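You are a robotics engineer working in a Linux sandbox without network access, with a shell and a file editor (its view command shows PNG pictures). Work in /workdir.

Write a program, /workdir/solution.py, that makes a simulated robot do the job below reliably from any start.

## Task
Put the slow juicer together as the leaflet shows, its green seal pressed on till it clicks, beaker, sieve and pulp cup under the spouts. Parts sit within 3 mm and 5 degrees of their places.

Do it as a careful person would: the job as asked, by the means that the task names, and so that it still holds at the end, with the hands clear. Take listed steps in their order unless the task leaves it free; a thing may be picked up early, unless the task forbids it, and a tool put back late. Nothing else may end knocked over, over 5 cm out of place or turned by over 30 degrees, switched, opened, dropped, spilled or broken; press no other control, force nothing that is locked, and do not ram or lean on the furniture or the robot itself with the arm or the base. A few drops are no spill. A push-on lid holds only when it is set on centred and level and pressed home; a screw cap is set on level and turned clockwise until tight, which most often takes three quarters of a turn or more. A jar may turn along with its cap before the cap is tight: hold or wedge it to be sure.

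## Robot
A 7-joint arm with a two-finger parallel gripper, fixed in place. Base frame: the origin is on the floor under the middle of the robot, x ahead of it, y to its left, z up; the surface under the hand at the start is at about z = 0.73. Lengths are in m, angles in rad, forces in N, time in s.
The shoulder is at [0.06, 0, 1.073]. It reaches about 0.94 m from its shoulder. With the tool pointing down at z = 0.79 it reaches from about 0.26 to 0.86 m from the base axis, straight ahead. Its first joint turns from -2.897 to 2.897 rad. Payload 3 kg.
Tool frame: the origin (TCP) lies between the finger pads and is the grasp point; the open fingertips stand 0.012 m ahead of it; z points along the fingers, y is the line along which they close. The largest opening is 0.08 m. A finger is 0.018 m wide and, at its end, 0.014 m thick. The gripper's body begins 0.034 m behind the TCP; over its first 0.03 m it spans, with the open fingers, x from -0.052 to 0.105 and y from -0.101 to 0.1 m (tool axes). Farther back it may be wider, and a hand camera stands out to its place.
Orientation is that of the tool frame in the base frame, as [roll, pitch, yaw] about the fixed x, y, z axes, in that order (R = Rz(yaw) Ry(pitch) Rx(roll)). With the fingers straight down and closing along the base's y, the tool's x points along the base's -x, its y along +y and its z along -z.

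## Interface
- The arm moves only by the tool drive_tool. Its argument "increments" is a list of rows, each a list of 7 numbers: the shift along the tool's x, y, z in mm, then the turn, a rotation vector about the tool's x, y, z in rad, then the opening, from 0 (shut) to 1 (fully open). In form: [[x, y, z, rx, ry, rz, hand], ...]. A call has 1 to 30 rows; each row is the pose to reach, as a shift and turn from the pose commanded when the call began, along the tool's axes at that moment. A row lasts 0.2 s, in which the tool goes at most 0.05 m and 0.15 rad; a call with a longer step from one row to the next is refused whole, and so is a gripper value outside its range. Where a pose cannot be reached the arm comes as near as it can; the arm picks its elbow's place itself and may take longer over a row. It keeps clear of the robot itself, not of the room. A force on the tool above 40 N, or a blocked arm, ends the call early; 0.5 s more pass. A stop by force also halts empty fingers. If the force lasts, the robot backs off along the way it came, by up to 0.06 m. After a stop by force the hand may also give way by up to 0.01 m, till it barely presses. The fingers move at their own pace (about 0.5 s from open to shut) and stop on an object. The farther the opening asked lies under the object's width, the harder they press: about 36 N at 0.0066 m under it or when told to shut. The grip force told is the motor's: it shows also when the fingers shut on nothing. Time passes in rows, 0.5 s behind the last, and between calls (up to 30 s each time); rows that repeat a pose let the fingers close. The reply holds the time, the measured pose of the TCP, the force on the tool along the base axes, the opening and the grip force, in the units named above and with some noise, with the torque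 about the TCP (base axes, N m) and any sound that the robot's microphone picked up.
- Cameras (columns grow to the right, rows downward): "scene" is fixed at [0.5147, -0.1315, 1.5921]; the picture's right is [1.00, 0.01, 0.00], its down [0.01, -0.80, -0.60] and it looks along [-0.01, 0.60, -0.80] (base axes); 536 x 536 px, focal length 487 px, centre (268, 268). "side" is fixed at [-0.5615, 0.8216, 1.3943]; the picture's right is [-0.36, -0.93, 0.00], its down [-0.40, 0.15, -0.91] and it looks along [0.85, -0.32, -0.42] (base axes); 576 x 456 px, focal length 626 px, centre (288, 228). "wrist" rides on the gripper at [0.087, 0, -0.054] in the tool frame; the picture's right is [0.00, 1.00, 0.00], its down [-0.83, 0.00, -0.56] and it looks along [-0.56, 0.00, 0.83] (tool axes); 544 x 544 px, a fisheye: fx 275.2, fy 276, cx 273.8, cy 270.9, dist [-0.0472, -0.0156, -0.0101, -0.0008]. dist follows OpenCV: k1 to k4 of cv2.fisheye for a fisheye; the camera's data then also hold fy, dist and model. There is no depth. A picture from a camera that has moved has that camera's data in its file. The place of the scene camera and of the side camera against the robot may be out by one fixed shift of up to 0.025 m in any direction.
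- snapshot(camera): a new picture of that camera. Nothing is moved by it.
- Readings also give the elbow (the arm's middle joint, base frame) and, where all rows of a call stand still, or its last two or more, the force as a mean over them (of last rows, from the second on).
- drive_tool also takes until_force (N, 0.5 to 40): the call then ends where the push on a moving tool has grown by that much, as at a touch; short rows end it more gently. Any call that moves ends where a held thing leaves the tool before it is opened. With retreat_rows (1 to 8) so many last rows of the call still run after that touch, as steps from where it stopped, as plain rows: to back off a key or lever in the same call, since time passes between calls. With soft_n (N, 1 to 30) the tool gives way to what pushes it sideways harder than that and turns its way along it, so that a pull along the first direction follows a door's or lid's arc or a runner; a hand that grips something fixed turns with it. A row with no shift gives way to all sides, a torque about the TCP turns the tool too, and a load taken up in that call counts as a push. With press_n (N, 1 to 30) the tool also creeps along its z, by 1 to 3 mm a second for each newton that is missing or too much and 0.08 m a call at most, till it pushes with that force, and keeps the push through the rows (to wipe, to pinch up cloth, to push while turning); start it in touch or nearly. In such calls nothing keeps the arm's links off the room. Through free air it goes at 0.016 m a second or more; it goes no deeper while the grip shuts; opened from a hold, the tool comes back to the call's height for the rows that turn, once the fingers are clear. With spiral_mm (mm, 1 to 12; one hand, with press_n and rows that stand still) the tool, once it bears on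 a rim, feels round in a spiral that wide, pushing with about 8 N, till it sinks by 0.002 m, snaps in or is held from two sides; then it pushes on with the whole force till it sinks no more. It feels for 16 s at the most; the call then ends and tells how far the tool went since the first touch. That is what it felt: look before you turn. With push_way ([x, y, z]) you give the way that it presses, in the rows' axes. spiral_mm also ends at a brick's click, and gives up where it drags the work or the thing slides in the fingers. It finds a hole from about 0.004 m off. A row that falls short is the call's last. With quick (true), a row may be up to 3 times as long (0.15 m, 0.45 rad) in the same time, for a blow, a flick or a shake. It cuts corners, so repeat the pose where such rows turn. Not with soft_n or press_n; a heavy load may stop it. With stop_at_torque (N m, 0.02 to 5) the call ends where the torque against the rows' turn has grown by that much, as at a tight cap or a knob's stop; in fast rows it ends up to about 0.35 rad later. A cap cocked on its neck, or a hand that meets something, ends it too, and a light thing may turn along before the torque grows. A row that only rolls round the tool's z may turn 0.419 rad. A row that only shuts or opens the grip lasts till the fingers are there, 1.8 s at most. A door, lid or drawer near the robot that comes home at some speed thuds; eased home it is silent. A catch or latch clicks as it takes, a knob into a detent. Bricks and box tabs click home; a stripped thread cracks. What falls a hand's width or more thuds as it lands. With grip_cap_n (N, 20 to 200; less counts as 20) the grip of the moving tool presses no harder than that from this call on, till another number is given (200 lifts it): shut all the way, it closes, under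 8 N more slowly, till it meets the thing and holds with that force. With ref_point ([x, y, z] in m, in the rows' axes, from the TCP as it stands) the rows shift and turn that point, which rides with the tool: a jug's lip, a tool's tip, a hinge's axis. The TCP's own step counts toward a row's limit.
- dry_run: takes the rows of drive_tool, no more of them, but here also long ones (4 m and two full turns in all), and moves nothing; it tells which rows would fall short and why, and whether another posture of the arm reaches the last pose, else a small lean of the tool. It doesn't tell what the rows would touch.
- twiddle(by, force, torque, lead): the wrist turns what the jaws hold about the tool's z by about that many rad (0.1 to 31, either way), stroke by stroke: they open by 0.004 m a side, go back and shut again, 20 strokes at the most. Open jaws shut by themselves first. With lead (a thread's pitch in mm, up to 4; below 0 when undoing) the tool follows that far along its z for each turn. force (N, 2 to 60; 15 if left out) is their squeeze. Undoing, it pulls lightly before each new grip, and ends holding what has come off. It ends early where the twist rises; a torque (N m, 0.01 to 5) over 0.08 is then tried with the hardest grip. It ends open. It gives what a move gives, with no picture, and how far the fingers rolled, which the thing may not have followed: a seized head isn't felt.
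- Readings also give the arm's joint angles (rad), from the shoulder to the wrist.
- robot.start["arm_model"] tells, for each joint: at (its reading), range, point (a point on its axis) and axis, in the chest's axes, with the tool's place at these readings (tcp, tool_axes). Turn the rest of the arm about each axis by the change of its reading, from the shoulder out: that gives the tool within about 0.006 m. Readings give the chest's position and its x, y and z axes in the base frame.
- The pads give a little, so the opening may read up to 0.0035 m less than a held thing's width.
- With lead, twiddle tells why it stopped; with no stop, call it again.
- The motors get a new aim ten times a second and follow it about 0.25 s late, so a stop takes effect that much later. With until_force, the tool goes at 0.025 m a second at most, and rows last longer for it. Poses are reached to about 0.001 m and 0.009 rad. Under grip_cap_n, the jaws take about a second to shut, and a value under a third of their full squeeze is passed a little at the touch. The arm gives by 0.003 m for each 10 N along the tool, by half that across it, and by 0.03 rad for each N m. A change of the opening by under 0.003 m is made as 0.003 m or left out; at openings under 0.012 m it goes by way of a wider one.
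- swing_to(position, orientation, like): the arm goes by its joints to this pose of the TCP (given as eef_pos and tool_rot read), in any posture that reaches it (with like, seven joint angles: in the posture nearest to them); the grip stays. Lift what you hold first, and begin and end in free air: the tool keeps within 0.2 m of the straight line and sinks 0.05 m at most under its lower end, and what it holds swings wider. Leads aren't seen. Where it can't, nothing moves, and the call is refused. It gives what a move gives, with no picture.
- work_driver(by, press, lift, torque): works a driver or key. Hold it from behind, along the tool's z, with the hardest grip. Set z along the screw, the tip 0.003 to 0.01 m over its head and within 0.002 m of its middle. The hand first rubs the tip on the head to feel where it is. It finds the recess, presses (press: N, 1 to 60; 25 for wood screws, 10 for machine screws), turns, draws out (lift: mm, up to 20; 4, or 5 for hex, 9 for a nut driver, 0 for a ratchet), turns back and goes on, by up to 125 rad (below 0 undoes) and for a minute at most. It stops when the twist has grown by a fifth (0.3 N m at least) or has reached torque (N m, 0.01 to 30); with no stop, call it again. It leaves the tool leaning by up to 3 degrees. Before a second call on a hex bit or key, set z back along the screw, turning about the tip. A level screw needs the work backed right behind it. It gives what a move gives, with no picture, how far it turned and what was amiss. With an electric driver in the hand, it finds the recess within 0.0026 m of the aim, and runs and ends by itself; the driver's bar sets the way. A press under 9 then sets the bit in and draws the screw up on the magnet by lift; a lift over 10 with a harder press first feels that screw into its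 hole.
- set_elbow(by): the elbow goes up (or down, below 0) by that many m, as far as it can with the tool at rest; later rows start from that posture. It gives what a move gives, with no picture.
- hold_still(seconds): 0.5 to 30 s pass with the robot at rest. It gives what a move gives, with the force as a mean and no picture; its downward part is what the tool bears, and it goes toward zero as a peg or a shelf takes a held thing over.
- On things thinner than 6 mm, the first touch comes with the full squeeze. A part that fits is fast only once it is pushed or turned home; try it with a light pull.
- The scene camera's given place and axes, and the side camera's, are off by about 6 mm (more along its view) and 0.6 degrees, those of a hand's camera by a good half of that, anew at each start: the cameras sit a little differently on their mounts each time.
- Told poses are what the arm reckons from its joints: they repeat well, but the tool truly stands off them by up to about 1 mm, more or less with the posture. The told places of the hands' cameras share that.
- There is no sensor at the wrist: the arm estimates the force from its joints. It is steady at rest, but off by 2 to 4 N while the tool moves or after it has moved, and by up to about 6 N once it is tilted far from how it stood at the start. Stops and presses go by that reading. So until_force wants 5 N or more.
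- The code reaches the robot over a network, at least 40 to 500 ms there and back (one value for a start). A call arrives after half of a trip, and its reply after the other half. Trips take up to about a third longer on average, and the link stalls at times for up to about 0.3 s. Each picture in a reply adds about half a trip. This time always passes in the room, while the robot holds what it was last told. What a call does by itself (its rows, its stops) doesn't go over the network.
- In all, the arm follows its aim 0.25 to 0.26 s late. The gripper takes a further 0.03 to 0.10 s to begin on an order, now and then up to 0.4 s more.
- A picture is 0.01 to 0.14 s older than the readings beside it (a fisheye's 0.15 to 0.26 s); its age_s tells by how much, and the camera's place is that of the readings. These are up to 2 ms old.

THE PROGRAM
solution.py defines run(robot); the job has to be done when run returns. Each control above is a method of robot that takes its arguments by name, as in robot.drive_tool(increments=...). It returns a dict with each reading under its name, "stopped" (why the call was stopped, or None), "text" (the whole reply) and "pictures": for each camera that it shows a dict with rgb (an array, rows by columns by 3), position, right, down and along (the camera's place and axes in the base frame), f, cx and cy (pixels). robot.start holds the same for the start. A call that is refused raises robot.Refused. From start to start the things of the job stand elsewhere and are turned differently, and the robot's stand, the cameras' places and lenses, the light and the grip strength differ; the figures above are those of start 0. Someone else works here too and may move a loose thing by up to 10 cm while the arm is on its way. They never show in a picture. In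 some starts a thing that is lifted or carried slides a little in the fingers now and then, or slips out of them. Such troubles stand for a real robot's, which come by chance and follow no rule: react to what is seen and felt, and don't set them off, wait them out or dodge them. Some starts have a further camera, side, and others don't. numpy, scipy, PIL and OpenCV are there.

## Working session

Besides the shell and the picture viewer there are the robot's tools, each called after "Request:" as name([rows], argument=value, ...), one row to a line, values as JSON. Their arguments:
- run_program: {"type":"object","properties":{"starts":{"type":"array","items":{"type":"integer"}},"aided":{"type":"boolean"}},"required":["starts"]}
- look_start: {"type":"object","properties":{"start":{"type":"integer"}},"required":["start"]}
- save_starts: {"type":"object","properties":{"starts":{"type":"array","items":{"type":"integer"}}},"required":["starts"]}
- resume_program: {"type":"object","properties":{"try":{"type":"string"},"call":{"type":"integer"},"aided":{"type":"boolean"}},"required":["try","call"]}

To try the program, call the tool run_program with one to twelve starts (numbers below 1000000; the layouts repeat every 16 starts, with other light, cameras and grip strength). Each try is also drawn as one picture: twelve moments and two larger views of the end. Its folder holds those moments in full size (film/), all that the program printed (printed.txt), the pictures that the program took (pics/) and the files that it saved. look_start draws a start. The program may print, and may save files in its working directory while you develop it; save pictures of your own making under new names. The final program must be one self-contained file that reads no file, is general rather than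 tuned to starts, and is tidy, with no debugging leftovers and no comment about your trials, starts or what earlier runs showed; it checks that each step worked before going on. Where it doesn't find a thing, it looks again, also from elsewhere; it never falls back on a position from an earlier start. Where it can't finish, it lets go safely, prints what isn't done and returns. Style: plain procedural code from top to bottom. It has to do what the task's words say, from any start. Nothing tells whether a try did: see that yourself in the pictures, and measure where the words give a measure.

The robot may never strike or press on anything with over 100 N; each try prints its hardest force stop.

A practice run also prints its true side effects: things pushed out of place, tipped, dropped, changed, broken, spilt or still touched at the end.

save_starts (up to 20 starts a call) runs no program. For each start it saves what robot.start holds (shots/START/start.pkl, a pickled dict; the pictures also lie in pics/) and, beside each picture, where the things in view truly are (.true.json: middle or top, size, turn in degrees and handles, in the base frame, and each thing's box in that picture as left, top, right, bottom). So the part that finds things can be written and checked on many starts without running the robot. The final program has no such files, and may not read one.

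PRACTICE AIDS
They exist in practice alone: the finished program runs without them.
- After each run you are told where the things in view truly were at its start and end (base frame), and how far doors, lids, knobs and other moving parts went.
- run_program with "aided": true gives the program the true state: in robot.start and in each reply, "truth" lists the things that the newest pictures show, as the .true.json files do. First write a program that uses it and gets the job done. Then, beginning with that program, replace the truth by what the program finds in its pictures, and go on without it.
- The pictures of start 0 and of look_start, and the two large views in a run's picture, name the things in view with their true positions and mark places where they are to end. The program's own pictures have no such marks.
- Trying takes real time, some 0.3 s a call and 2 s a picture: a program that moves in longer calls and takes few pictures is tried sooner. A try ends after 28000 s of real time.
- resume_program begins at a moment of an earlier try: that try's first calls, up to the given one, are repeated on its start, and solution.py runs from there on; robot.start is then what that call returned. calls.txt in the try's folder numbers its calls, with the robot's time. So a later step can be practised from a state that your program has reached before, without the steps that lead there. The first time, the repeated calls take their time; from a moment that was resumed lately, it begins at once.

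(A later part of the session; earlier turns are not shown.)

```bash
cd /workdir; ls; ls dev runs | head -100; cat mk.sh; cat dev/p1.py
```

```text
callat.sh
dev
lg.sh
mk.sh
pics
runs
shots
sm.sh
solution.py
start0
dev:
base.py
dbg.py
e.py
e1.py
e_main.py
meas.py
mount14.pkl
old
p1.py
p1b.py
p2.py
p3.py
p3_old.py
p4.py
p4_old.py
sv.py
tk.py
tune.py
vis.py

runs:
002_start13
003_start14
004_start14
005_start14
006_start13
007_start13
008_start13
009_start13
010_start13
011_start13
012_start13
013_start13
014_start13
015_start13
016_start13
017_start13
018_start13
019_start13
020_start13
021_start13
022_start13
023_start13
024_start13
025_start13
026_start13
027_start13
028_start13
029_start13
030_start13
031_start13
032_start13
033_start13
034_start13
035_start13
036_start13
037_start13
038_start13
039_start13
040_start13
041_start16
041_start17
041_start18
041_start19
041_start20
041_start23
041_start24
041_start27
042_start13
043_start13
044_start13
045_start13
046_start13
047_start13
048_start32
048_start37
048_start40
048_start43
052_start13
053_start32
053_start34
053_start37
053_start39
053_start40
053_start43
053_start44
053_start46
054_start32
054_start44
055_start32
055_start44
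056_start32
056_start44
057_start32
057_start40
057_start43
057_start44
057_start49
057_start51
#!/bin/bash
# mk.sh [state.pkl] : development build
cd /workdir
cat dev/p1.py dev/p1b.py dev/dbg.py dev/p2.py dev/p3.py dev/p4.py > solution.py
if [ -n "$1" ]; then python3 -c "print('BLOB =',repr(open('$1','rb').read())); print('AGAIN =','$1'.endswith('_in.pkl'))" >> solution.py; fi
cat dev/e.py >> solution.py
python3 -c "import solution"
import cv2
import numpy as np
from scipy.spatial.transform import Rotation

MM = 0.001
X, Y, Z = np.eye(3)
DOWN = np.diag([-1.0, 1.0, -1.0])
SHOULDER = np.array([0.06, 0.0, 1.073])
WIDEST = 0.08
TABLE = 0.73
TRAY_FLOOR = 0.004
TRAY_RIM = 0.008
SEAL_SPRING = 1.2  # N; the squeezed seal pushes back harder than this
STATE = {}

# ---------------------------------------------------------------- the parts
# Millimetres, origin in the middle of the foot, z up, y toward the juicer's back.
#   body:  opaque profile (radius, height), counter-clockwise
#   rings: further visible circles (radius, height, x, y)
#   tubes: clear cylinders (radius, bottom, top, x, y)
#   boxes: opaque blocks (bearing in degrees, near, far, left, right, bottom, top)
#   vague: heights between which the outline is not sharp
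#   bulk:  upright cylinders that enclose the part (radius, top, x, y)
SEAT = {"beaker": (-82.7, -57.9, 8.0), "cup": (82.7, -57.9, 8.0)}
SHAPES = {
    "motor": dict(body=[(0, 8), (55, 8), (55, 127.3), (54.3, 128), (46.5, 128), (46.5, 122), (0, 122)],
                  rings=[(r, z, x, y) for x, y, _ in SEAT.values() for r, z in ((40.8, 11.8), (37, 10.7))],
                  boxes=[(90, 57, 71, -7.5, 7.5, 130, 165)],
                  bulk=[(56, 129, 0, 0), (11, 166, 0, 64), (7, 157, 0, 0), (45, 12, -83, -58), (45, 12, 83, -58)]),
    "beaker": dict(rings=[(35.9, 82, 0, 0), (33, 82, 0, 0)], tubes=[(36, 5, 78, 0, 0)], bulk=[(36, 82, 0, 0)]),
    "cup": dict(body=[(0, 0), (34.5, 0), (35.9, 2), (35.9, 81.4), (35.3, 82), (33, 82), (33, 3), (0, 3)],
                bulk=[(36, 82, 0, 0)]),
    "sieve": dict(body=[(0, 0), (27, 0), (30, 15.5), (36.8, 15.5), (36.8, 25.6), (36.4, 26), (31, 26), (28, 22.7), (28, 16),
                        (26.5, 1), (0, 1)],
                  rings=[(28.1, 16.1, 0, 0)], bulk=[(37, 26, 0, 0)]),
    "bowl": dict(rings=[(55.8, 75, 0, 0), (52.8, 75, 0, 0), (52.7, 10.5, 0, 0), (11, 22, 0, 0), (6.3, 22, 0, 0)],
                 boxes=[(90, 57, 70, 8.6, 11.8, 8, 79.5), (90, 57, 70, -11.8, -8.6, 8, 79.5), (-35, 55.5, 89.2, -12.7, 12.7, 4, 29.5)],
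                 bulk=[(56, 75, 0, 0), (14, 80, 0, 63), (20, 33, 61, -43), (14, 32, -65, -45)]),
    "stopper": dict(body=[(0, 0), (5, 0), (6, 1.5), (6, 8), (8.8, 8), (8.8, 20.6), (7.5, 22), (0, 22)], bulk=[(9, 22, 0, 0)]),
    "seal": dict(body=[(11.6, 0), (16.8, 0), (16.8, 9), (11.6, 9)], bulk=[(17, 9, 0, 0)]),
    "frame": dict(body=[(46, 46), (50.4, 46), (50.4, 56), (46, 56)], base=[(46, 0), (52, 0), (52, 8), (46, 8)],
                  bulk=[(52, 56, 0, 0)]),
    "strainer": dict(body=[(30.6, 0), (33.2, 0), (41.5, 57.8), (51.7, 57.8), (51.9, 61), (39.3, 61), (39.4, 57.5)],
                     bulk=[(52, 62, 0, 0)]),
    "auger": dict(body=[(0, 0), (28.8, 0), (28.8, 6.5), (19.2, 44), (10.3, 62), (10, 73.6), (8.8, 75), (0, 75)],
                  rings=[(9.7, 74.5, 0, 0)], vague=(8, 61), bulk=[(30, 45, 0, 0), (15, 75, 0, 0)]),
    "lid": dict(rings=[(59.8, 10, 0, 0), (40.7, 24, 0, 0), (21, 95, 0, -16), (18, 94.5, 0, -16)], tubes=[(21, 35, 92, 0, -16)],
                boxes=[(90, 60, 71, -7.5, 7.5, 3, 10)], bulk=[(60, 25, 0, 0), (21, 95, 0, -16), (10, 10, 0, 65)]),
    "pusher": dict(body=[(0, 0), (15.2, 0), (16.9, 2.2), (16.9, 65.5), (21.5, 65.5), (21.7, 76), (20, 77.8), (0, 77.8)],
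                   bulk=[(22, 78, 0, 0)]),
}


# ---------------------------------------------------------------- geometry
def turn(vector):
    return Rotation.from_rotvec(vector).as_matrix()


def turn_between(a, b):
    """Rotation vector, in base axes, that takes orientation a to orientation b."""
    return Rotation.from_matrix(b @ a.T).as_rotvec()


def unit(v):
    return v / np.maximum(np.linalg.norm(v, axis=-1, keepdims=True), 1e-12)


def compose(outer, inner):
    return outer[0] + outer[1] @ inner[0], outer[1] @ inner[1]


def inverse(pose):
    return -pose[0] @ pose[1], pose[1].T


# ---------------------------------------------------------------- cameras
def make_view(picture, tool=None, opening=0.0):
    axes = Rotation.from_matrix(np.column_stack([picture[k] for k in ("right", "down", "along")])).as_matrix()
    image = cv2.GaussianBlur(np.asarray(picture["rgb"], np.float32), (0, 0), 0.8)
    return dict(picture, told=(np.array(picture["position"], float), axes), image=image, tool=tool, opening=opening)


def camera(view):
    """Place and axes of a view's camera, with the measured error of the wrist mount taken out."""
    place, axes = view["told"]
    if view["tool"] is None:
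        return place, axes
    return place + axes @ STATE["mount"][:3], axes @ turn(STATE["mount"][3:])


def project(view, points):
    place, axes = camera(view)
    x, y, z = np.moveaxis((points - place) @ axes, -1, 0)
    off = np.hypot(x, y) + 1e-12
    if "dist" in view:
        angle = np.minimum(np.arctan2(off, z), 1.3)
        k1, k2, k3, k4 = view["dist"]
        sq = angle * angle
        scale = angle * (1 + sq * (k1 + sq * (k2 + sq * (k3 + sq * k4)))) / off
    else:
        scale = 1 / np.maximum(z, 1e-3)
    return np.stack([view["cx"] + view["f"] * scale * x, view["cy"] + view.get("fy", view["f"]) * scale * y], -1)


def sample(image, pixels):
    flat = pixels.reshape(len(pixels), -1, 2).astype(np.float32)
    values = cv2.remap(image, flat[..., 0], flat[..., 1], cv2.INTER_CUBIC, borderMode=cv2.BORDER_REPLICATE)
    return values.reshape(pixels.shape[:-1] + image.shape[2:])


def behind_box(eye, points, low, high):
    """Which points an axis-parallel box hides from the eye."""
    ray = points - eye
    ray = np.where(np.abs(ray) < 1e-9, 1e-9, ray)
    a, b = (np.array(low) - eye) / ray, (np.array(high) - eye) / ray
    enter, leave = np.minimum(a, b).max(-1), np.maximum(a, b).min(-1)
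    return (enter < leave) & (enter < 1) & (leave > 0)


def in_sight(view, points):
    """Which points lie inside the picture and are not hidden by the hand."""
    pixels = project(view, points)
    rows, cols = view["image"].shape[:2]
    seen = (pixels > 4).all(-1) & (pixels < (cols - 5, rows - 5)).all(-1)
    if view["tool"] is None:
        return seen
    seen &= np.hypot(pixels[..., 0] - view["cx"], pixels[..., 1] - view["cy"]) < 0.47 * cols
    place, axes = view["tool"]
    eye, local = (camera(view)[0] - place) @ axes / MM, (points - place) @ axes / MM
    seen &= ~behind_box(eye, local, (-30, -105, -100), (26, 105, -33))
    pad = view["opening"] / MM / 2
    for side in (1, -1):
        for inner, outer, back, front in ((0.5, 15, -9, 13), (8, 22, -18, -8), (12, 28, -35, -17)):
            y = sorted((side * (pad + inner), side * (pad + outer)))
            seen &= ~behind_box(eye, local, (-10.5, y[0], back), (10.5, y[1], front))
    return seen


# ---------------------------------------------------------------- outlines
def ring_points(radius, height, x=0.0, y=0.0):
    angle = np.linspace(0, 2 * np.pi, int(24 + 1.5 * radius), endpoint=False)
    out = np.column_stack([np.cos(angle), np.sin(angle), 0 * angle])
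    return radius * out + (x, y, height), np.cross(Z, out), out


def limb_points(eye, start, end):
    """Points and tangents of the two lines where a cone's side turns away from the eye."""
    (r0, z0), (r1, z1) = start, end
    if abs(z1 - z0) < 4:
        return []
    cosine = (r0 + (r1 - r0) * (eye[2] - z0) / (z1 - z0)) / max(np.hypot(*eye[:2]), 1e-6)
    if abs(cosine) > 0.98:
        return []
    lines = []
    for side in (1, -1):
        angle = np.arctan2(eye[1], eye[0]) + side * np.arccos(cosine)
        out = np.array([np.cos(angle), np.sin(angle), 0])
        lines.append(line_points(r0 * out + z0 * Z, r1 * out + z1 * Z))
    return lines


def line_points(start, end):
    count = int(2 + np.linalg.norm(end - start) / 3)
    share = (np.arange(count)[:, None] + 0.5) / count
    return start + share * (end - start), np.tile(unit(end - start), (count, 1))


def profile_outline(profile, eye):
    lines = []
    for k, (radius, height) in enumerate(profile):
        before, after = profile[k - 1], profile[(k + 1) % len(profile)]
        if radius == 0:
            continue
        points, tangents, out = ring_points(radius, height)
        sight = np.column_stack([((eye - points) * out).sum(1), eye[2] - points[:, 2]])
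        facing = [sight @ (z1 - z0, r0 - r1) > 0 for (r0, z0), (r1, z1) in ((before, profile[k]), (profile[k], after))]
        edge = facing[0] != facing[1]
        lines += [(points[edge], tangents[edge])] + limb_points(eye, profile[k], after)
    return lines


def box_frame(box):
    bearing, near, far, left, right, bottom, top = box
    return turn(np.radians(bearing) * Z), np.array([near, left, bottom], float), np.array([far, right, top], float)


def box_outline(box, eye):
    axes, low, high = box_frame(box)
    local = eye @ axes
    facing = np.array([local < low, local > high])
    lines = []
    for along in range(3):
        a, b = (along + 1) % 3, (along + 2) % 3
        for i in (0, 1):
            for j in (0, 1):
                if facing[i, a] != facing[j, b] and high[along] - low[along] > 4:
                    start = low.copy()
                    start[a], start[b] = (low, high)[i][a], (low, high)[j][b]
                    end = start.copy()
                    end[along] = high[along]
                    lines.append(line_points(axes @ start, axes @ end))
    return lines


def solid_mask(shape):
    """The inside of a shape's profiles, in quarter millimetres of radius and height."""
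    if "mask" not in shape:
        mask = np.zeros((720, 280), np.uint8)
        for key in ("body", "base"):
            if key in shape:
                cv2.fillPoly(mask, [np.round(np.array(shape[key]) * 4).astype(np.int32) + (0, 8)], 1)
        shape["mask"] = cv2.erode(mask, np.ones((5, 5), np.uint8))
    return shape["mask"]


def hidden_by(shape, eye, points):
    """Which points (in the shape's frame, mm) its opaque pieces hide from the eye."""
    hidden = np.zeros(len(points), bool)
    if "body" in shape:
        mask = solid_mask(shape)
        steps = points[:, None] + unit(eye - points)[:, None] * np.arange(1.0, 150, 1.5)[:, None]
        radius = np.minimum(np.hypot(steps[..., 0], steps[..., 1]) * 4, mask.shape[1] - 1).astype(int)
        height = np.clip(steps[..., 2] * 4 + 8, 0, mask.shape[0] - 1).astype(int)
        hidden |= mask[height, radius].any(1)
    for box in shape.get("boxes", ()):
        axes, low, high = box_frame(box)
        hidden |= behind_box(eye @ axes, points @ axes, low + 0.4, high - 0.4)
    return hidden


def outline(shape, pose, view, others=()):
    """Points and tangents, in the base frame, of the edges that a part shows in a view."""
    place, axes = pose
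    eye = (camera(view)[0] - place) @ axes / MM
    lines = [ring_points(*ring)[:2] for ring in shape.get("rings", ())]
    for key in ("body", "base"):
        lines += profile_outline(shape.get(key, ()), eye)
    for radius, bottom, top, x, y in shape.get("tubes", ()):
        lines += [(p + (x, y, 0), t) for p, t in limb_points(eye - (x, y, 0), (radius, bottom), (radius, top))]
    for box in shape.get("boxes", ()):
        lines += box_outline(box, eye)
    points, tangents = (np.vstack(column) for column in zip(*lines))
    low, high = shape.get("vague", (0, 0))
    keep = ~hidden_by(shape, eye, points) & ((points[:, 2] <= low) | (points[:, 2] >= high))
    points, tangents = place + points * MM @ axes.T, tangents @ axes.T
    for other, (place, axes) in others:
        keep &= ~hidden_by(other, (camera(view)[0] - place) @ axes / MM, (points - place) @ axes / MM)
    keep &= in_sight(view, points)
    return points[keep], tangents[keep]


def normals_in(view, points, tangents):
    pixels = project(view, points)
    along = unit(project(view, points + 0.1 * MM * tangents) - pixels)
    return pixels, np.stack([along[..., 1], -along[..., 0]], -1)


def contrast(view, pixels, normals):
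    """Colour step across an edge, with dark places given a fair say."""
    a, b = sample(view["image"], pixels + 0.6 * normals), sample(view["image"], pixels - 0.6 * normals)
    return np.linalg.norm(a - b, axis=-1) * np.sqrt(120 / (np.abs(a + b).mean(-1) / 2 + 20))


def nearest_edges(view, points, tangents, reach):
    """Distance (px) from each outline point to its edge in the picture, the edge's weight, and px per metre."""
    pixels, normals = normals_in(view, points, tangents)
    steps = np.arange(-reach - 0.5, reach + 0.6, 0.5)
    strength = contrast(view, pixels[:, None] + steps[:, None] * normals[:, None], normals[:, None])
    left, mid, right = strength[:, :-2], strength[:, 1:-1], strength[:, 2:]
    merit = np.where((mid >= left) & (mid >= right), np.minimum(mid, 40), 0) * np.exp(-(steps[1:-1] / reach) ** 2)
    row, best = np.arange(len(points)), merit.argmax(1)
    left, mid, right = left[row, best], mid[row, best], right[row, best]
    offset = steps[1:-1][best] + 0.25 * (left - right) / np.minimum(left - 2 * mid + right, -1e-6)
    weight = np.where(merit[row, best] > 0, mid ** 2 / (mid ** 2 + 64), 0)
    slope = np.column_stack([((project(view, points + 1e-5 * e) - pixels) * normals).sum(1) for e in (X, Y, Z)]) / 1e-5
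    return np.where(weight > 0, offset, 0), weight, slope


def robust_step(jacobian, offset, weight, scale, sigma, gone):
    """Gauss-Newton step that ignores stray edges and keeps within sigma of the first guess."""
    step, stiffness = np.zeros(len(sigma)), np.diag(1 / sigma ** 2)
    for _ in range(6):
        w = 0.25 * weight / (1 + ((offset - jacobian @ step) / scale) ** 2) ** 2
        step = np.linalg.solve(jacobian.T * w @ jacobian + stiffness, jacobian.T * w @ offset - stiffness @ gone)
    return step


def fit_pose(shape, views, pose, sigma, reaches=(4, 3, 2, 2), pivot=None, frame=np.eye(3), others=(), mount_sigma=None):
    """Fit a part's outline to the pictures; sigma bounds shift and turn along the frame's axes.
    With mount_sigma the wrist camera's mount is fitted too. Gives the pose and the share of the outline found,
    in which edges lost in glare count for little."""
    place, axes = pose
    pivot = place if pivot is None else pivot
    sigma = np.maximum(np.r_[sigma, [] if mount_sigma is None else mount_sigma], 1e-7)
    gone, support = np.zeros(len(sigma)), 0.0
    for reach in reaches:
        rows = []
        for view in views:
            points, tangents = outline(shape, (place, axes), view, others)
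            if len(points) == 0:
                continue
            offset, weight, slope = nearest_edges(view, points, tangents, reach)
            eye, eye_axes = camera(view)
            columns = [slope @ frame, np.cross(points - pivot, slope) @ frame]
            if mount_sigma is not None:
                columns += [-slope @ eye_axes, -np.cross(points - eye, slope) @ eye_axes]
            white = sample(view["image"], project(view, points)[None])[0].min(-1) > 247
            rows.append((np.hstack(columns), offset, weight, np.maximum(weight, np.where(white, 0.3, 1))))
        if sum(len(row[1]) for row in rows) < 15:
            return pose, 0.0
        jacobian, offset, weight, due = (np.concatenate(column) for column in zip(*rows))
        step = robust_step(jacobian, offset, weight, 0.5 * reach, sigma, gone)
        gone += step
        spin = turn(frame @ step[3:6])
        place, axes = pivot + spin @ (place - pivot) + frame @ step[:3], spin @ axes
        pivot = pivot + frame @ step[:3]
        if mount_sigma is not None:
            STATE["mount"] = STATE["mount"] + step[6:]
        support = weight @ (np.abs(offset - jacobian @ step) < 0.9) / due.sum()
    return (place, axes), support
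```

```bash
cd /workdir; cat dev/p1b.py dev/p2.py
```

```text
# ---------------------------------------------------------------- finding the parts in pictures
# Brightness, green / red and blue / red of each paint against the picture's white: middle and spread.
PAINTS = {"orange": ((1.0, 0.58, 0.26), (0.45, 0.13, 0.16)), "green": ((0.55, 1.9, 1.1), (0.4, 0.42, 0.4)),
          "red": ((0.6, 0.25, 0.25), (0.35, 0.16, 0.16)), "black": ((0.1, 1.0, 1.0), (0.17, 0.25, 0.25)),
          "dark": ((0.27, 1.0, 1.0), (0.13, 0.15, 0.15)), "grey": ((0.58, 1.0, 1.03), (0.18, 0.1, 0.12)),
          "pale": ((0.9, 1.0, 1.0), (0.3, 0.15, 0.22)), "wood": ((0.65, 0.75, 0.53), (0.3, 0.09, 0.13)),
          "drab": ((0.35, 1.0, 1.0), (0.28, 0.15, 0.15)), "warm": ((0.9, 0.55, 0.35), (0.5, 0.35, 0.3)),
          "plain": ((0.7, 0.95, 0.92), (0.45, 0.15, 0.22))}
# Circles round a part's axis that give it away: (an edge or a paint, radius, height, weight).
CUES = {
    "motor": [("edge", 55, 127, 1), ("edge", 46.5, 128, 1), ("dark", 51, 128, 1), ("red", 20, 60, 0.5)],
    "sieve": [("edge", 36.8, 24, 1), ("edge", 28, 22, 1), ("orange", 33, 25, 2), ("orange", 15, 20, -1)],
    "cup": [("edge", 36, 82, 2), ("black", 30, 82, 2), ("black", 42, 82, -0.5)],
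    "strainer": [("edge", 51.9, 60, 1), ("edge", 39.3, 60, 1), ("dark", 46, 61, 2)],
    "pusher": [("edge", 21.7, 73, 2), ("dark", 13, 78, 2), ("dark", 29, 78, -1), ("black", 29, 78, -1)],
    "bowl": [("edge", 55.8, 75, 1), ("edge", 52.7, 10.5, 1), ("edge", 11, 22, 1), ("pale", 45, 75, 0.5)],
    "frame": [("edge", 50.4, 55, 1), ("edge", 46, 52, 1), ("edge", 46, 3, 1), ("grey", 48, 56, 1)],
    "auger": [("edge", 28, 5, 1), ("edge", 20, 40, 1), ("edge", 10, 72, 1), ("pale", 5, 75, 1)],
    "beaker": [("edge", 35.9, 82, 1), ("edge", 33, 82, 1), ("edge", 35, 1, 1), ("pale", 28, 82, 1)],
    "lid": [("edge", 59.8, 10, 2), ("edge", 40.7, 24, 1), ("pale", 48, 18, 1)],
    "seal": [("edge", 16.8, 6, 1), ("green", 14.2, 8, 3), ("green", 24, 8, -1)],
    "stopper": [("edge", 9, 16, 1), ("orange", 4, 16, 3), ("orange", 21, 16, -3)],
}
# What is left to see of a part in glare: a spot (x, y, z in the part's frame) and the cues round it.
SPOTS = {"bowl": ((59, -41.5, 0), [("drab", 7, 25, 1), ("drab", 29, 25, -1.5)]),
         "lid": ((0, 65.5, 0), [("warm", 3, 9, 1), ("warm", 18, 9, -1.5)]),
         "stopper": ((0, 0, 0), [("warm", 4, 16, 1), ("warm", 21, 16, -1.5)])}
LEAST_SCORE = 0.42
CELL = 2 * MM
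LEVEL = TABLE + TRAY_FLOOR / 2


def paint(view, colour):
    """How well each pixel of a view matches a paint."""
    if "tones" not in view:
        pixels = view["image"].reshape(-1, 3)
        lowest = pixels.min(1)
        balanced = (view["image"] + 4) / (np.median(pixels[lowest >= np.percentile(lowest, 92)], 0) + 4)
        view["tones"] = np.dstack([balanced.max(-1), np.minimum(balanced[..., 1:] / balanced[..., :1], (2.1, 1.35))])
    if colour not in view:
        middle, spread = PAINTS[colour]
        view[colour] = np.exp(-((((view["tones"] - middle) / spread) ** 2).sum(-1) / 2.6) ** 2).astype(np.float32)
    return view[colour]


def view_weights(name, view, grid):
    """How much a view counts on a level grid: most from straight above, and not where other parts stand in the way."""
    points, eye = grid[1::3, 1::3] + 10 * MM * Z, camera(view)[0]
    weights = unit(eye - points)[..., 2] ** 4
    for x, y, radius, top in columns(skip=[name, "beaker", "bowl", "frame", "lid"]):
        passing = points + (eye - points) * (top - LEVEL - 10 * MM) / (eye[2] - LEVEL - 10 * MM)
        weights[np.hypot(passing[..., 0] - x, passing[..., 1] - y) < radius] *= 0.01
    return cv2.resize(weights.astype(np.float32), grid.shape[1::-1])


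def cue_map(view, cue, grid, trust):
    """How well a view shows a cue round each point of a level grid, and how much that view counts there."""
    kind, radius, height, _ = cue
    points = grid + height * MM * Z
    pixels = project(view, points)
    trust = trust * cv2.resize(in_sight(view, points[1::3, 1::3]).astype(np.float32), grid.shape[1::-1])
    span = int(radius * MM / CELL) + 3
    y, x = np.mgrid[-span:span + 1, -span:span + 1]
    ring = np.exp(-(np.hypot(x, y) - radius * MM / CELL) ** 2)
    ring, angle = ring / ring.sum(), 2 * np.arctan2(y, x)
    if kind == "edge":
        flat = sample(view["image"], pixels)
        dx, dy = (cv2.Scharr(flat, -1, *order) / 32 for order in ((1, 0), (0, 1)))
        size = (dx * dx + dy * dy).sum(-1) + 20
        layers = [((dx * dx - dy * dy).sum(-1) / size, ring * np.cos(angle)), (2 * (dx * dy).sum(-1) / size, ring * np.sin(angle))]
    else:
        layers = [(sample(paint(view, kind), pixels), ring)]
    return sum(cv2.filter2D(layer * trust, -1, kernel) for layer, kernel in layers), cv2.filter2D(trust, -1, ring)


def girth(name):
    return SHAPES[name]["bulk"][0][0] * MM


def level_grid(middle, span, height):
    steps = np.arange(-span, span, CELL)
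    return middle * (1, 1, 0) + steps[None, :, None] * X + steps[:, None, None] * Y + height * Z


def likely_places(name, cues, views, middle, span):
    """The free places on the table within a span of the middle that best show the cues of a part, with their scores."""
    grid = level_grid(middle, span + 0.07, LEVEL)
    score, weights = 0, [view_weights(name, view, grid) for view in views]
    for cue in cues:
        found, trust = np.sum([cue_map(view, cue, grid, weight) for view, weight in zip(views, weights)], 0)
        score = score + cue[3] * found / (trust + 0.03)
    score = score / sum(cue[3] for cue in cues if cue[3] > 0)
    score[np.linalg.norm((grid - middle)[..., :2], axis=-1) > span] = -1
    for x, y, radius, _ in columns(skip=[name]):
        score[np.hypot(grid[..., 0] - x, grid[..., 1] - y) < radius + 0.7 * cues[0][1] * MM] = -1
    places = []
    for _ in range(3):
        best = np.unravel_index(score.argmax(), score.shape)
        places.append((score[best], grid[best]))
        score[np.linalg.norm(grid - grid[best], axis=-1) < 0.025] = -1
    return places


def paint_at(colour, views, points):
    """How much of a paint the views show at some points."""
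    matches = [sample(paint(view, colour), project(view, points)[None])[0][in_sight(view, points)] for view in views]
    return np.concatenate(matches).sum() / max(1, sum(map(len, matches)))


def on_ground(name, views, pose):
    """The pose, at the height of what lies round it: the wooden table or a tray."""
    ring = np.r_[pose[0][:2], LEVEL] + ring_points(girth(name) / MM + 6, 0)[0] * MM
    on_tray = name != "motor" and paint_at("pale", views, ring) > paint_at("wood", views, ring)
    return np.r_[pose[0][:2], TABLE + TRAY_FLOOR * on_tray + (0 if is_upright(pose) else girth(name))], pose[1]


def tray_rims(name, view):
    """Thin cylinders along the rims of the trays next to a part; they run where the wood ends."""
    place = STATE["parts"][name][0]
    grid = level_grid(place, 0.06, TABLE + TRAY_RIM)
    matches = [(sample(paint(view, colour), project(view, grid)) > 0.4).astype(np.uint8) for colour in ("wood", "plain")]
    wood, plain = (cv2.morphologyEx(match, cv2.MORPH_OPEN, np.ones((3, 3), np.uint8)) for match in matches)
    border = cv2.dilate(wood, cv2.getStructuringElement(cv2.MORPH_ELLIPSE, (7, 7))) > wood
    beside = np.linalg.norm((grid - place)[..., :2], axis=-1) > girth(name)
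    return np.array([(x, y, MM, z) for x, y, z in grid[border & beside & (plain > 0)]]).reshape(-1, 4)


def back_edge(views):
    """A point on the table's back edge, behind which a counter rises, and the direction toward it."""
    foot, axes = STATE["parts"]["motor"]
    for depth in np.arange(0.15, 0.5, 0.005):
        if paint_at("wood", views, foot + np.linspace((-0.15, depth, 0), (0.15, depth, 0), 30) @ axes.T) < 0.15:
            break
    return foot + depth * axes[:, 1], axes[:, 1]


def stances(name, place, spot):
    """The ways in which a part may stand or lie with a spot of it at a place."""
    if "boxes" in SHAPES[name]:
        return [(place - turn(angle * Z) @ spot, turn(angle * Z)) for angle in np.radians(np.arange(0, 360, 6))]
    lying = [turn(angle * Z) @ turn(np.pi / 2 * Y) for angle in np.radians(np.arange(0, 360, 20)) if name == "stopper"]
    return [(place, np.eye(3))] + [(place + 9 * MM * Z - 13 * MM * axes[:, 2], axes) for axes in lying]


def is_upright(pose):
    return pose[1][2, 2] > 0.9


def fit_on_table(name, views, pose, reaches):
    """Fit a part that rests on the table or on a tray."""
    spin = 0.15 if "boxes" in SHAPES[name] or not is_upright(pose) else 0
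    return fit_pose(SHAPES[name], views, pose, (0.006, 0.006, 0.0003, 0, 0, spin), reaches)


def best_fit(name, views, place, spot):
    """The pose and support of a part with a spot of it near a place."""
    wide = max(5, int(max(0.007 * view["f"] / np.linalg.norm(camera(view)[0] - place) for view in views)))
    rough = [fit_on_table(name, views, pose, (wide, wide // 2 + 1)) for pose in stances(name, place, spot)]
    guesses = [pose for pose, _ in sorted(rough, key=lambda fit: -fit[1])[:4]] + [rough[0][0]]
    guesses += [(guesses[0][0] + 3 * MM * way, guesses[0][1]) for way in (X, -X, Y, -Y)]
    fits = [fit_on_table(name, views, on_ground(name, views, pose), (wide // 2 + 2, 3, 2, 2)) for pose in guesses]
    return max(fits, key=lambda fit: fit[1])


def candidates(name, views, middle, span):
    """Places worth a fit: their score, the place, and the spot of the part that would be there."""
    found = [(score, place, np.zeros(3)) for score, place in likely_places(name, CUES[name], views, middle, span)]
    if name in SPOTS:
        spot, cues = np.array(SPOTS[name][0]) * MM, SPOTS[name][1]
        found += [(min(score, 0.55), place, spot)
                  for score, place in likely_places(name, cues, views, middle, span + np.linalg.norm(spot))]
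    return [candidate for candidate in found if candidate[0] > LEAST_SCORE]


def find(name, views, middle, span):
    """Search the pictures for a part within a span of the middle; notes its pose and tells whether it was found."""
    known, found = STATE["parts"].get(name), []
    fits = [(score, *best_fit(name, views, place, spot)) for score, place, spot in candidates(name, views, middle, span)]
    if known and is_upright(known):
        fits.append((LEAST_SCORE, *fit_on_table(name, views, on_ground(name, views, known), (6, 4, 3, 2, 2))))
    for score, pose, support in fits:
        if known and np.linalg.norm(pose[0] - known[0]) < 3 * MM:
            support += 0.1
        free = gap_to(columns(skip=[name]), pose[0][None]) > 0.5 * girth(name)
        if support > 0.3 and score + support > 0.9 and free and any(in_sight(view, pose[0][None])[0] for view in views):
            found.append((score + support, pose))
        if free: DBG.append((name, float(score), float(support), pose[0] + (0 if is_upright(pose) else 0.012) * pose[1][:, 2]))  # DEV
    if found:
        STATE["parts"][name] = max(found, key=lambda option: option[0])[1]
    return bool(found)


# ---------------------------------------------------------------- moving the arm
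class Setback(Exception):
    """A step went otherwise than planned."""


def hand_axes(heading, lean=0.0):
    """Fingers down and the camera facing the heading; lean tips the fingers that way."""
    return turn(heading * Z) @ turn(-lean * Y) @ DOWN


def bearing(v):
    return np.arctan2(v[1], v[0])


def wrap(angle):
    return (angle + np.pi) % (2 * np.pi) - np.pi


def tipping(a, b):
    """Shortest rotation vector that takes direction a to direction b."""
    axis = np.cross(a, b)
    return unit(axis) * np.arctan2(np.linalg.norm(axis), a @ b)


def wrist_roll(tool):
    """How far the hand is rolled from the middle of the wrist's range."""
    place, axes = tool
    level = turn(tipping(axes[:, 2], -Z)) @ axes
    return wrap(bearing(-level[:, 0]) - bearing(place) - np.pi / 4)


def as_numbers(tool):
    """Place, tilt and heading of a pose, so that a blend of two never passes the wrist's stop."""
    return np.r_[tool[0], tipping(-Z, tool[1][:, 2]), wrist_roll(tool) + bearing(tool[0]) + np.pi / 4]


def listen(reply):
    if reply.get("heard"): print("      heard", reply["heard"], reply["time"])  # DEV
    if any(sound in str(reply.get("heard")) for sound in ("snap", "click")):
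        STATE["clicks"] += 1
    return reply


def read(reply):
    STATE["tool"] = np.array(reply["eef_pos"], float), Rotation.from_euler("xyz", reply["tool_rot"]).as_matrix()
    STATE["width"] = reply["grip_width"]
    STATE["reply"] = reply
    if reply.get("truth"): note_truth(reply)  # DEV
    return listen(reply)


def send(poses, **options):
    """One call of drive_tool; gives the reason if it ended early."""
    place, axes = STATE["tool"]
    rows = [[*((p - place) @ axes / MM), *(turn_between(axes, a) @ axes), STATE["opening"] / WIDEST] for p, a in poses]
    reply = read(STATE["robot"].drive_tool(increments=np.array(rows).tolist(), **options))
    if reply["stopped"] and "changed by" not in reply["stopped"]: print("      stop", reply["time"], reply["stopped"][:150], reply["eef_pos"], reply["contact_force"])  # DEV
    if STATE["held"] and "left the tool" in str(reply["stopped"]):
        if STATE["held"] == "seal" and reply["grip_force"] > SEAL_SPRING:
            nearest = np.argmin([np.linalg.norm(p - STATE["tool"][0]) for p, _ in poses])
            return send(poses[nearest:], **options)
        STATE["parts"][STATE["held"]], STATE["held"] = compose(STATE["tool"], STATE["grip"]), None
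        raise Setback("it slipped from the fingers")
    return reply["stopped"]


def drive(way, step=0.04, rest=1, **options):
    """Drive through the poses of a way; gives the reason if the robot stopped early."""
    rows, start = [], as_numbers(STATE["tool"])
    for end in map(as_numbers, way):
        count = int(max(np.linalg.norm((end - start)[:3]) / step, np.linalg.norm((end - start)[3:]) / 0.1)) + 1
        rows += list(np.linspace(start, end, count + 1)[1:])
        start = end
    poses = [(row[:3], turn(row[3:6]) @ hand_axes(row[6])) for row in rows + rows[-1:] * rest]
    for first in range(0, len(poses), 25):
        batch = poses[first:first + 25]
        stopped = send(batch, **options)
        if stopped:
            return stopped
        if np.linalg.norm(STATE["tool"][0] - batch[-1][0]) > 0.008: print("SHORT", STATE["tool"][0], batch[-1][0], STATE["reply"]["text"][:250])  # DEV
        if "out of reach" in STATE["reply"]["text"] and np.linalg.norm(STATE["tool"][0] - batch[-1][0]) > 0.008:
            raise Setback("the arm fell short")
    return None


def move(*way):
    """Go slowly through poses near other things."""
    if drive(way, step=0.005, rest=2, until_force=12):
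        st("MET")  # DEV
        raise Setback("the hand met something")


def settle(tool, point=np.zeros(3), within=0.3 * MM):
    """Bring a point that rides with the tool finely to where a pose has it.
    The joints stick in tiny moves, so each correction backs off and comes in anew."""
    goal, back = tool[0] + tool[1] @ point, 4 * MM * Z + 1.5 * MM * unit(np.cross(Z, tool[0]))
    for _ in range(8):
        move(shifted(tool, back), tool)
        place, axes = STATE["tool"]
        error = goal - place - axes @ point
        if np.linalg.norm(error * (1, 1, 0.4)) < within:
            return
        tool = place + error, axes


def shifted(pose, shift):
    return pose[0] + shift, pose[1]


def at_height(pose, height):
    return shifted(pose, (height - pose[0][2]) * Z)


def feel(shift, force=6, step=2 * MM):
    """Go by a shift until something pushes back; tells whether it did."""
    return bool(drive([shifted(STATE["tool"], shift)], step=step, rest=0, until_force=force))


def set_jaws(opening, force=200):
    STATE["opening"] = min(opening, WIDEST)
    send([STATE["tool"]] * 5, grip_cap_n=force)


def look():
    """A picture of the wrist camera, taken at rest."""
    send([STATE["tool"]] * 2)
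    reply = listen(STATE["robot"].snapshot(camera="wrist"))
    keep(reply)  # DEV
    return make_view(reply["pictures"]["wrist"], STATE["tool"], STATE["width"])


# ---------------------------------------------------------------- room for the hand
def block_points(low, high):
    ranges = [np.linspace(a, b, int(2 + (b - a) / gap)) for a, b, gap in zip(low, high, (12, 12, 40))]
    return np.stack(np.meshgrid(*ranges), -1).reshape(-1, 3) * MM


HAND = np.vstack([block_points((-30, -101, -110), (30, 101, -34)), block_points((-52, -45, -110), (-30, 45, -50)),
                  block_points((30, -40, -110), (105, 40, -53))])
FINGER = np.vstack([block_points((-9, 1, -8), (9, 15, 12)), block_points((-10, 12, -30), (10, 27, -22))])


def columns(skip=()):
    """Upright cylinders (x, y, radius, top) that enclose the parts standing about."""
    found = []
    for name, (place, axes) in STATE["parts"].items():
        for radius, top, x, y in SHAPES[name]["bulk"] if name not in skip else ():
            middle = place + axes @ (x, y, 0) * MM
            if axes[2, 2] > 0.9:
                found.append((*middle[:2], radius * MM, place[2] + top * MM))
            else:
                for p in np.linspace(middle, middle + axes[:, 2] * top * MM, 4):
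                    found.append((*p[:2], radius * MM, p[2] + radius * MM))
    return np.array(found).reshape(-1, 4)


def gap_to(cylinders, points):
    aside = np.linalg.norm(points[:, None, :2] - cylinders[:, :2], axis=-1) - cylinders[:, 2]
    return np.maximum(aside, points[:, None, 2] - cylinders[:, 3]).min(initial=1.0)


def wrist_of(tool):
    place, axes = tool
    out = place - SHOULDER
    return place - 0.207 * axes[:, 2] - 0.088 * unit(out - (out @ axes[:, 2]) * axes[:, 2])


def arm_balls(tool):
    """Middles of balls, 0.05 m in radius, that enclose the wrist and the forearm."""
    wrist, along = wrist_of(tool), tool[1][:, 2]
    back = unit(unit(SHOULDER - wrist) + 0.25 * Z)
    left = unit(np.cross(along, back))
    return np.array([wrist + a * left + b * back for a in (0, 0.04, 0.08) for b in (0, 0.05, 0.1, 0.15)]
                    + [tool[0] - d * along for d in (0.15, 0.2, 0.25)])


def finger_points(tool, opening):
    finger = FINGER + opening / 2 * Y
    return tool[0] + np.vstack([finger, finger * (1, -1, 1)]) @ tool[1].T


def clearance(tool, opening, cylinders):
    """Least gap between the hand or wrist and the parts, the table and the counter behind the juicer."""
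    body = tool[0] + HAND @ tool[1].T
    gaps = [gap_to(cylinders, np.vstack([body, finger_points(tool, opening)])), gap_to(cylinders, arm_balls(tool)) - 0.05,
            body[:, 2].min() - TABLE - 2 * TRAY_FLOOR]
    if "edge" in STATE:
        gaps.append(((STATE["edge"][0] - body) @ STATE["edge"][1]).min() - 0.015)
    return min(gaps)


def arm_length(tool):
    return np.linalg.norm(wrist_of(tool) - SHOULDER)


def strain(tool):
    """Zero for a pose that suits the arm; above one where it is out of range."""
    return max(0.0, (arm_length(tool) - 0.69) / 0.028, (0.26 - arm_length(tool)) / 0.06, (0.33 - np.hypot(*tool[0][:2])) / 0.06,
               (abs(wrist_roll(tool)) - 2.2) / 0.55)


def tool_cost(tool, opening, cylinders):
    """What speaks against a pose of the hand: little room, a strained arm, a lean."""
    effort = strain(tool)
    if effort > 1:
        return np.inf
    gap = clearance(tool, opening, cylinders)
    if gap < 2 * MM:
        return np.inf
    return 2 * effort ** 2 + 3 * max(0.0, 1 - gap / 0.02) ** 2 + 3 * np.linalg.norm(tipping(-Z, tool[1][:, 2]))


def cheapest(options):
    """The best of (cost, choice) pairs."""
    cost, choice = min(options, key=lambda option: option[0], default=(np.inf, None))
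    if np.isinf(cost):
        raise Setback("there is no room for the hand")
    return choice


def safe_height(a, b):
    """Height at which the hand and what it holds pass over all that stands between two poses."""
    hang = max(0.03, *(0.015 - (HAND @ axes.T)[:, 2].min() for _, axes in (a, b)))
    if STATE["held"]:
        hang = max(hang, np.linalg.norm(STATE["grip"][0]) + 0.015)
    cylinders, line = columns(), np.linspace(a[0][:2], b[0][:2], 30)
    sweep = 0.13 + 0.3 * (1 + max(a[1][2, 2], b[1][2, 2]))
    near = np.linalg.norm(line[:, None] - cylinders[:, :2], axis=-1).min(0) < cylinders[:, 2] + sweep
    return cylinders[near, 3].max(initial=TABLE + 0.10) + hang + 0.015


def within_reach(tool):
    """The pose, moved toward the robot or away from it as far as needed."""
    for _ in range(100):
        if not 0.26 < arm_length(tool) < 0.712:
            tool = shifted(tool, np.sign(0.5 - arm_length(tool)) * 0.005 * unit(tool[0] * (1, 1, 0)))
    return tool


def travel(tool):
    """Go up, across and down to a pose."""
    now = STATE["tool"]
    height = safe_height(now, tool)
    way = [at_height(now, max(height, now[0][2])), at_height(tool, max(height, tool[0][2]))]
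    if drive([within_reach(pose) for pose in way], rest=0):
        raise Setback("the hand met something")
    move(tool)
```

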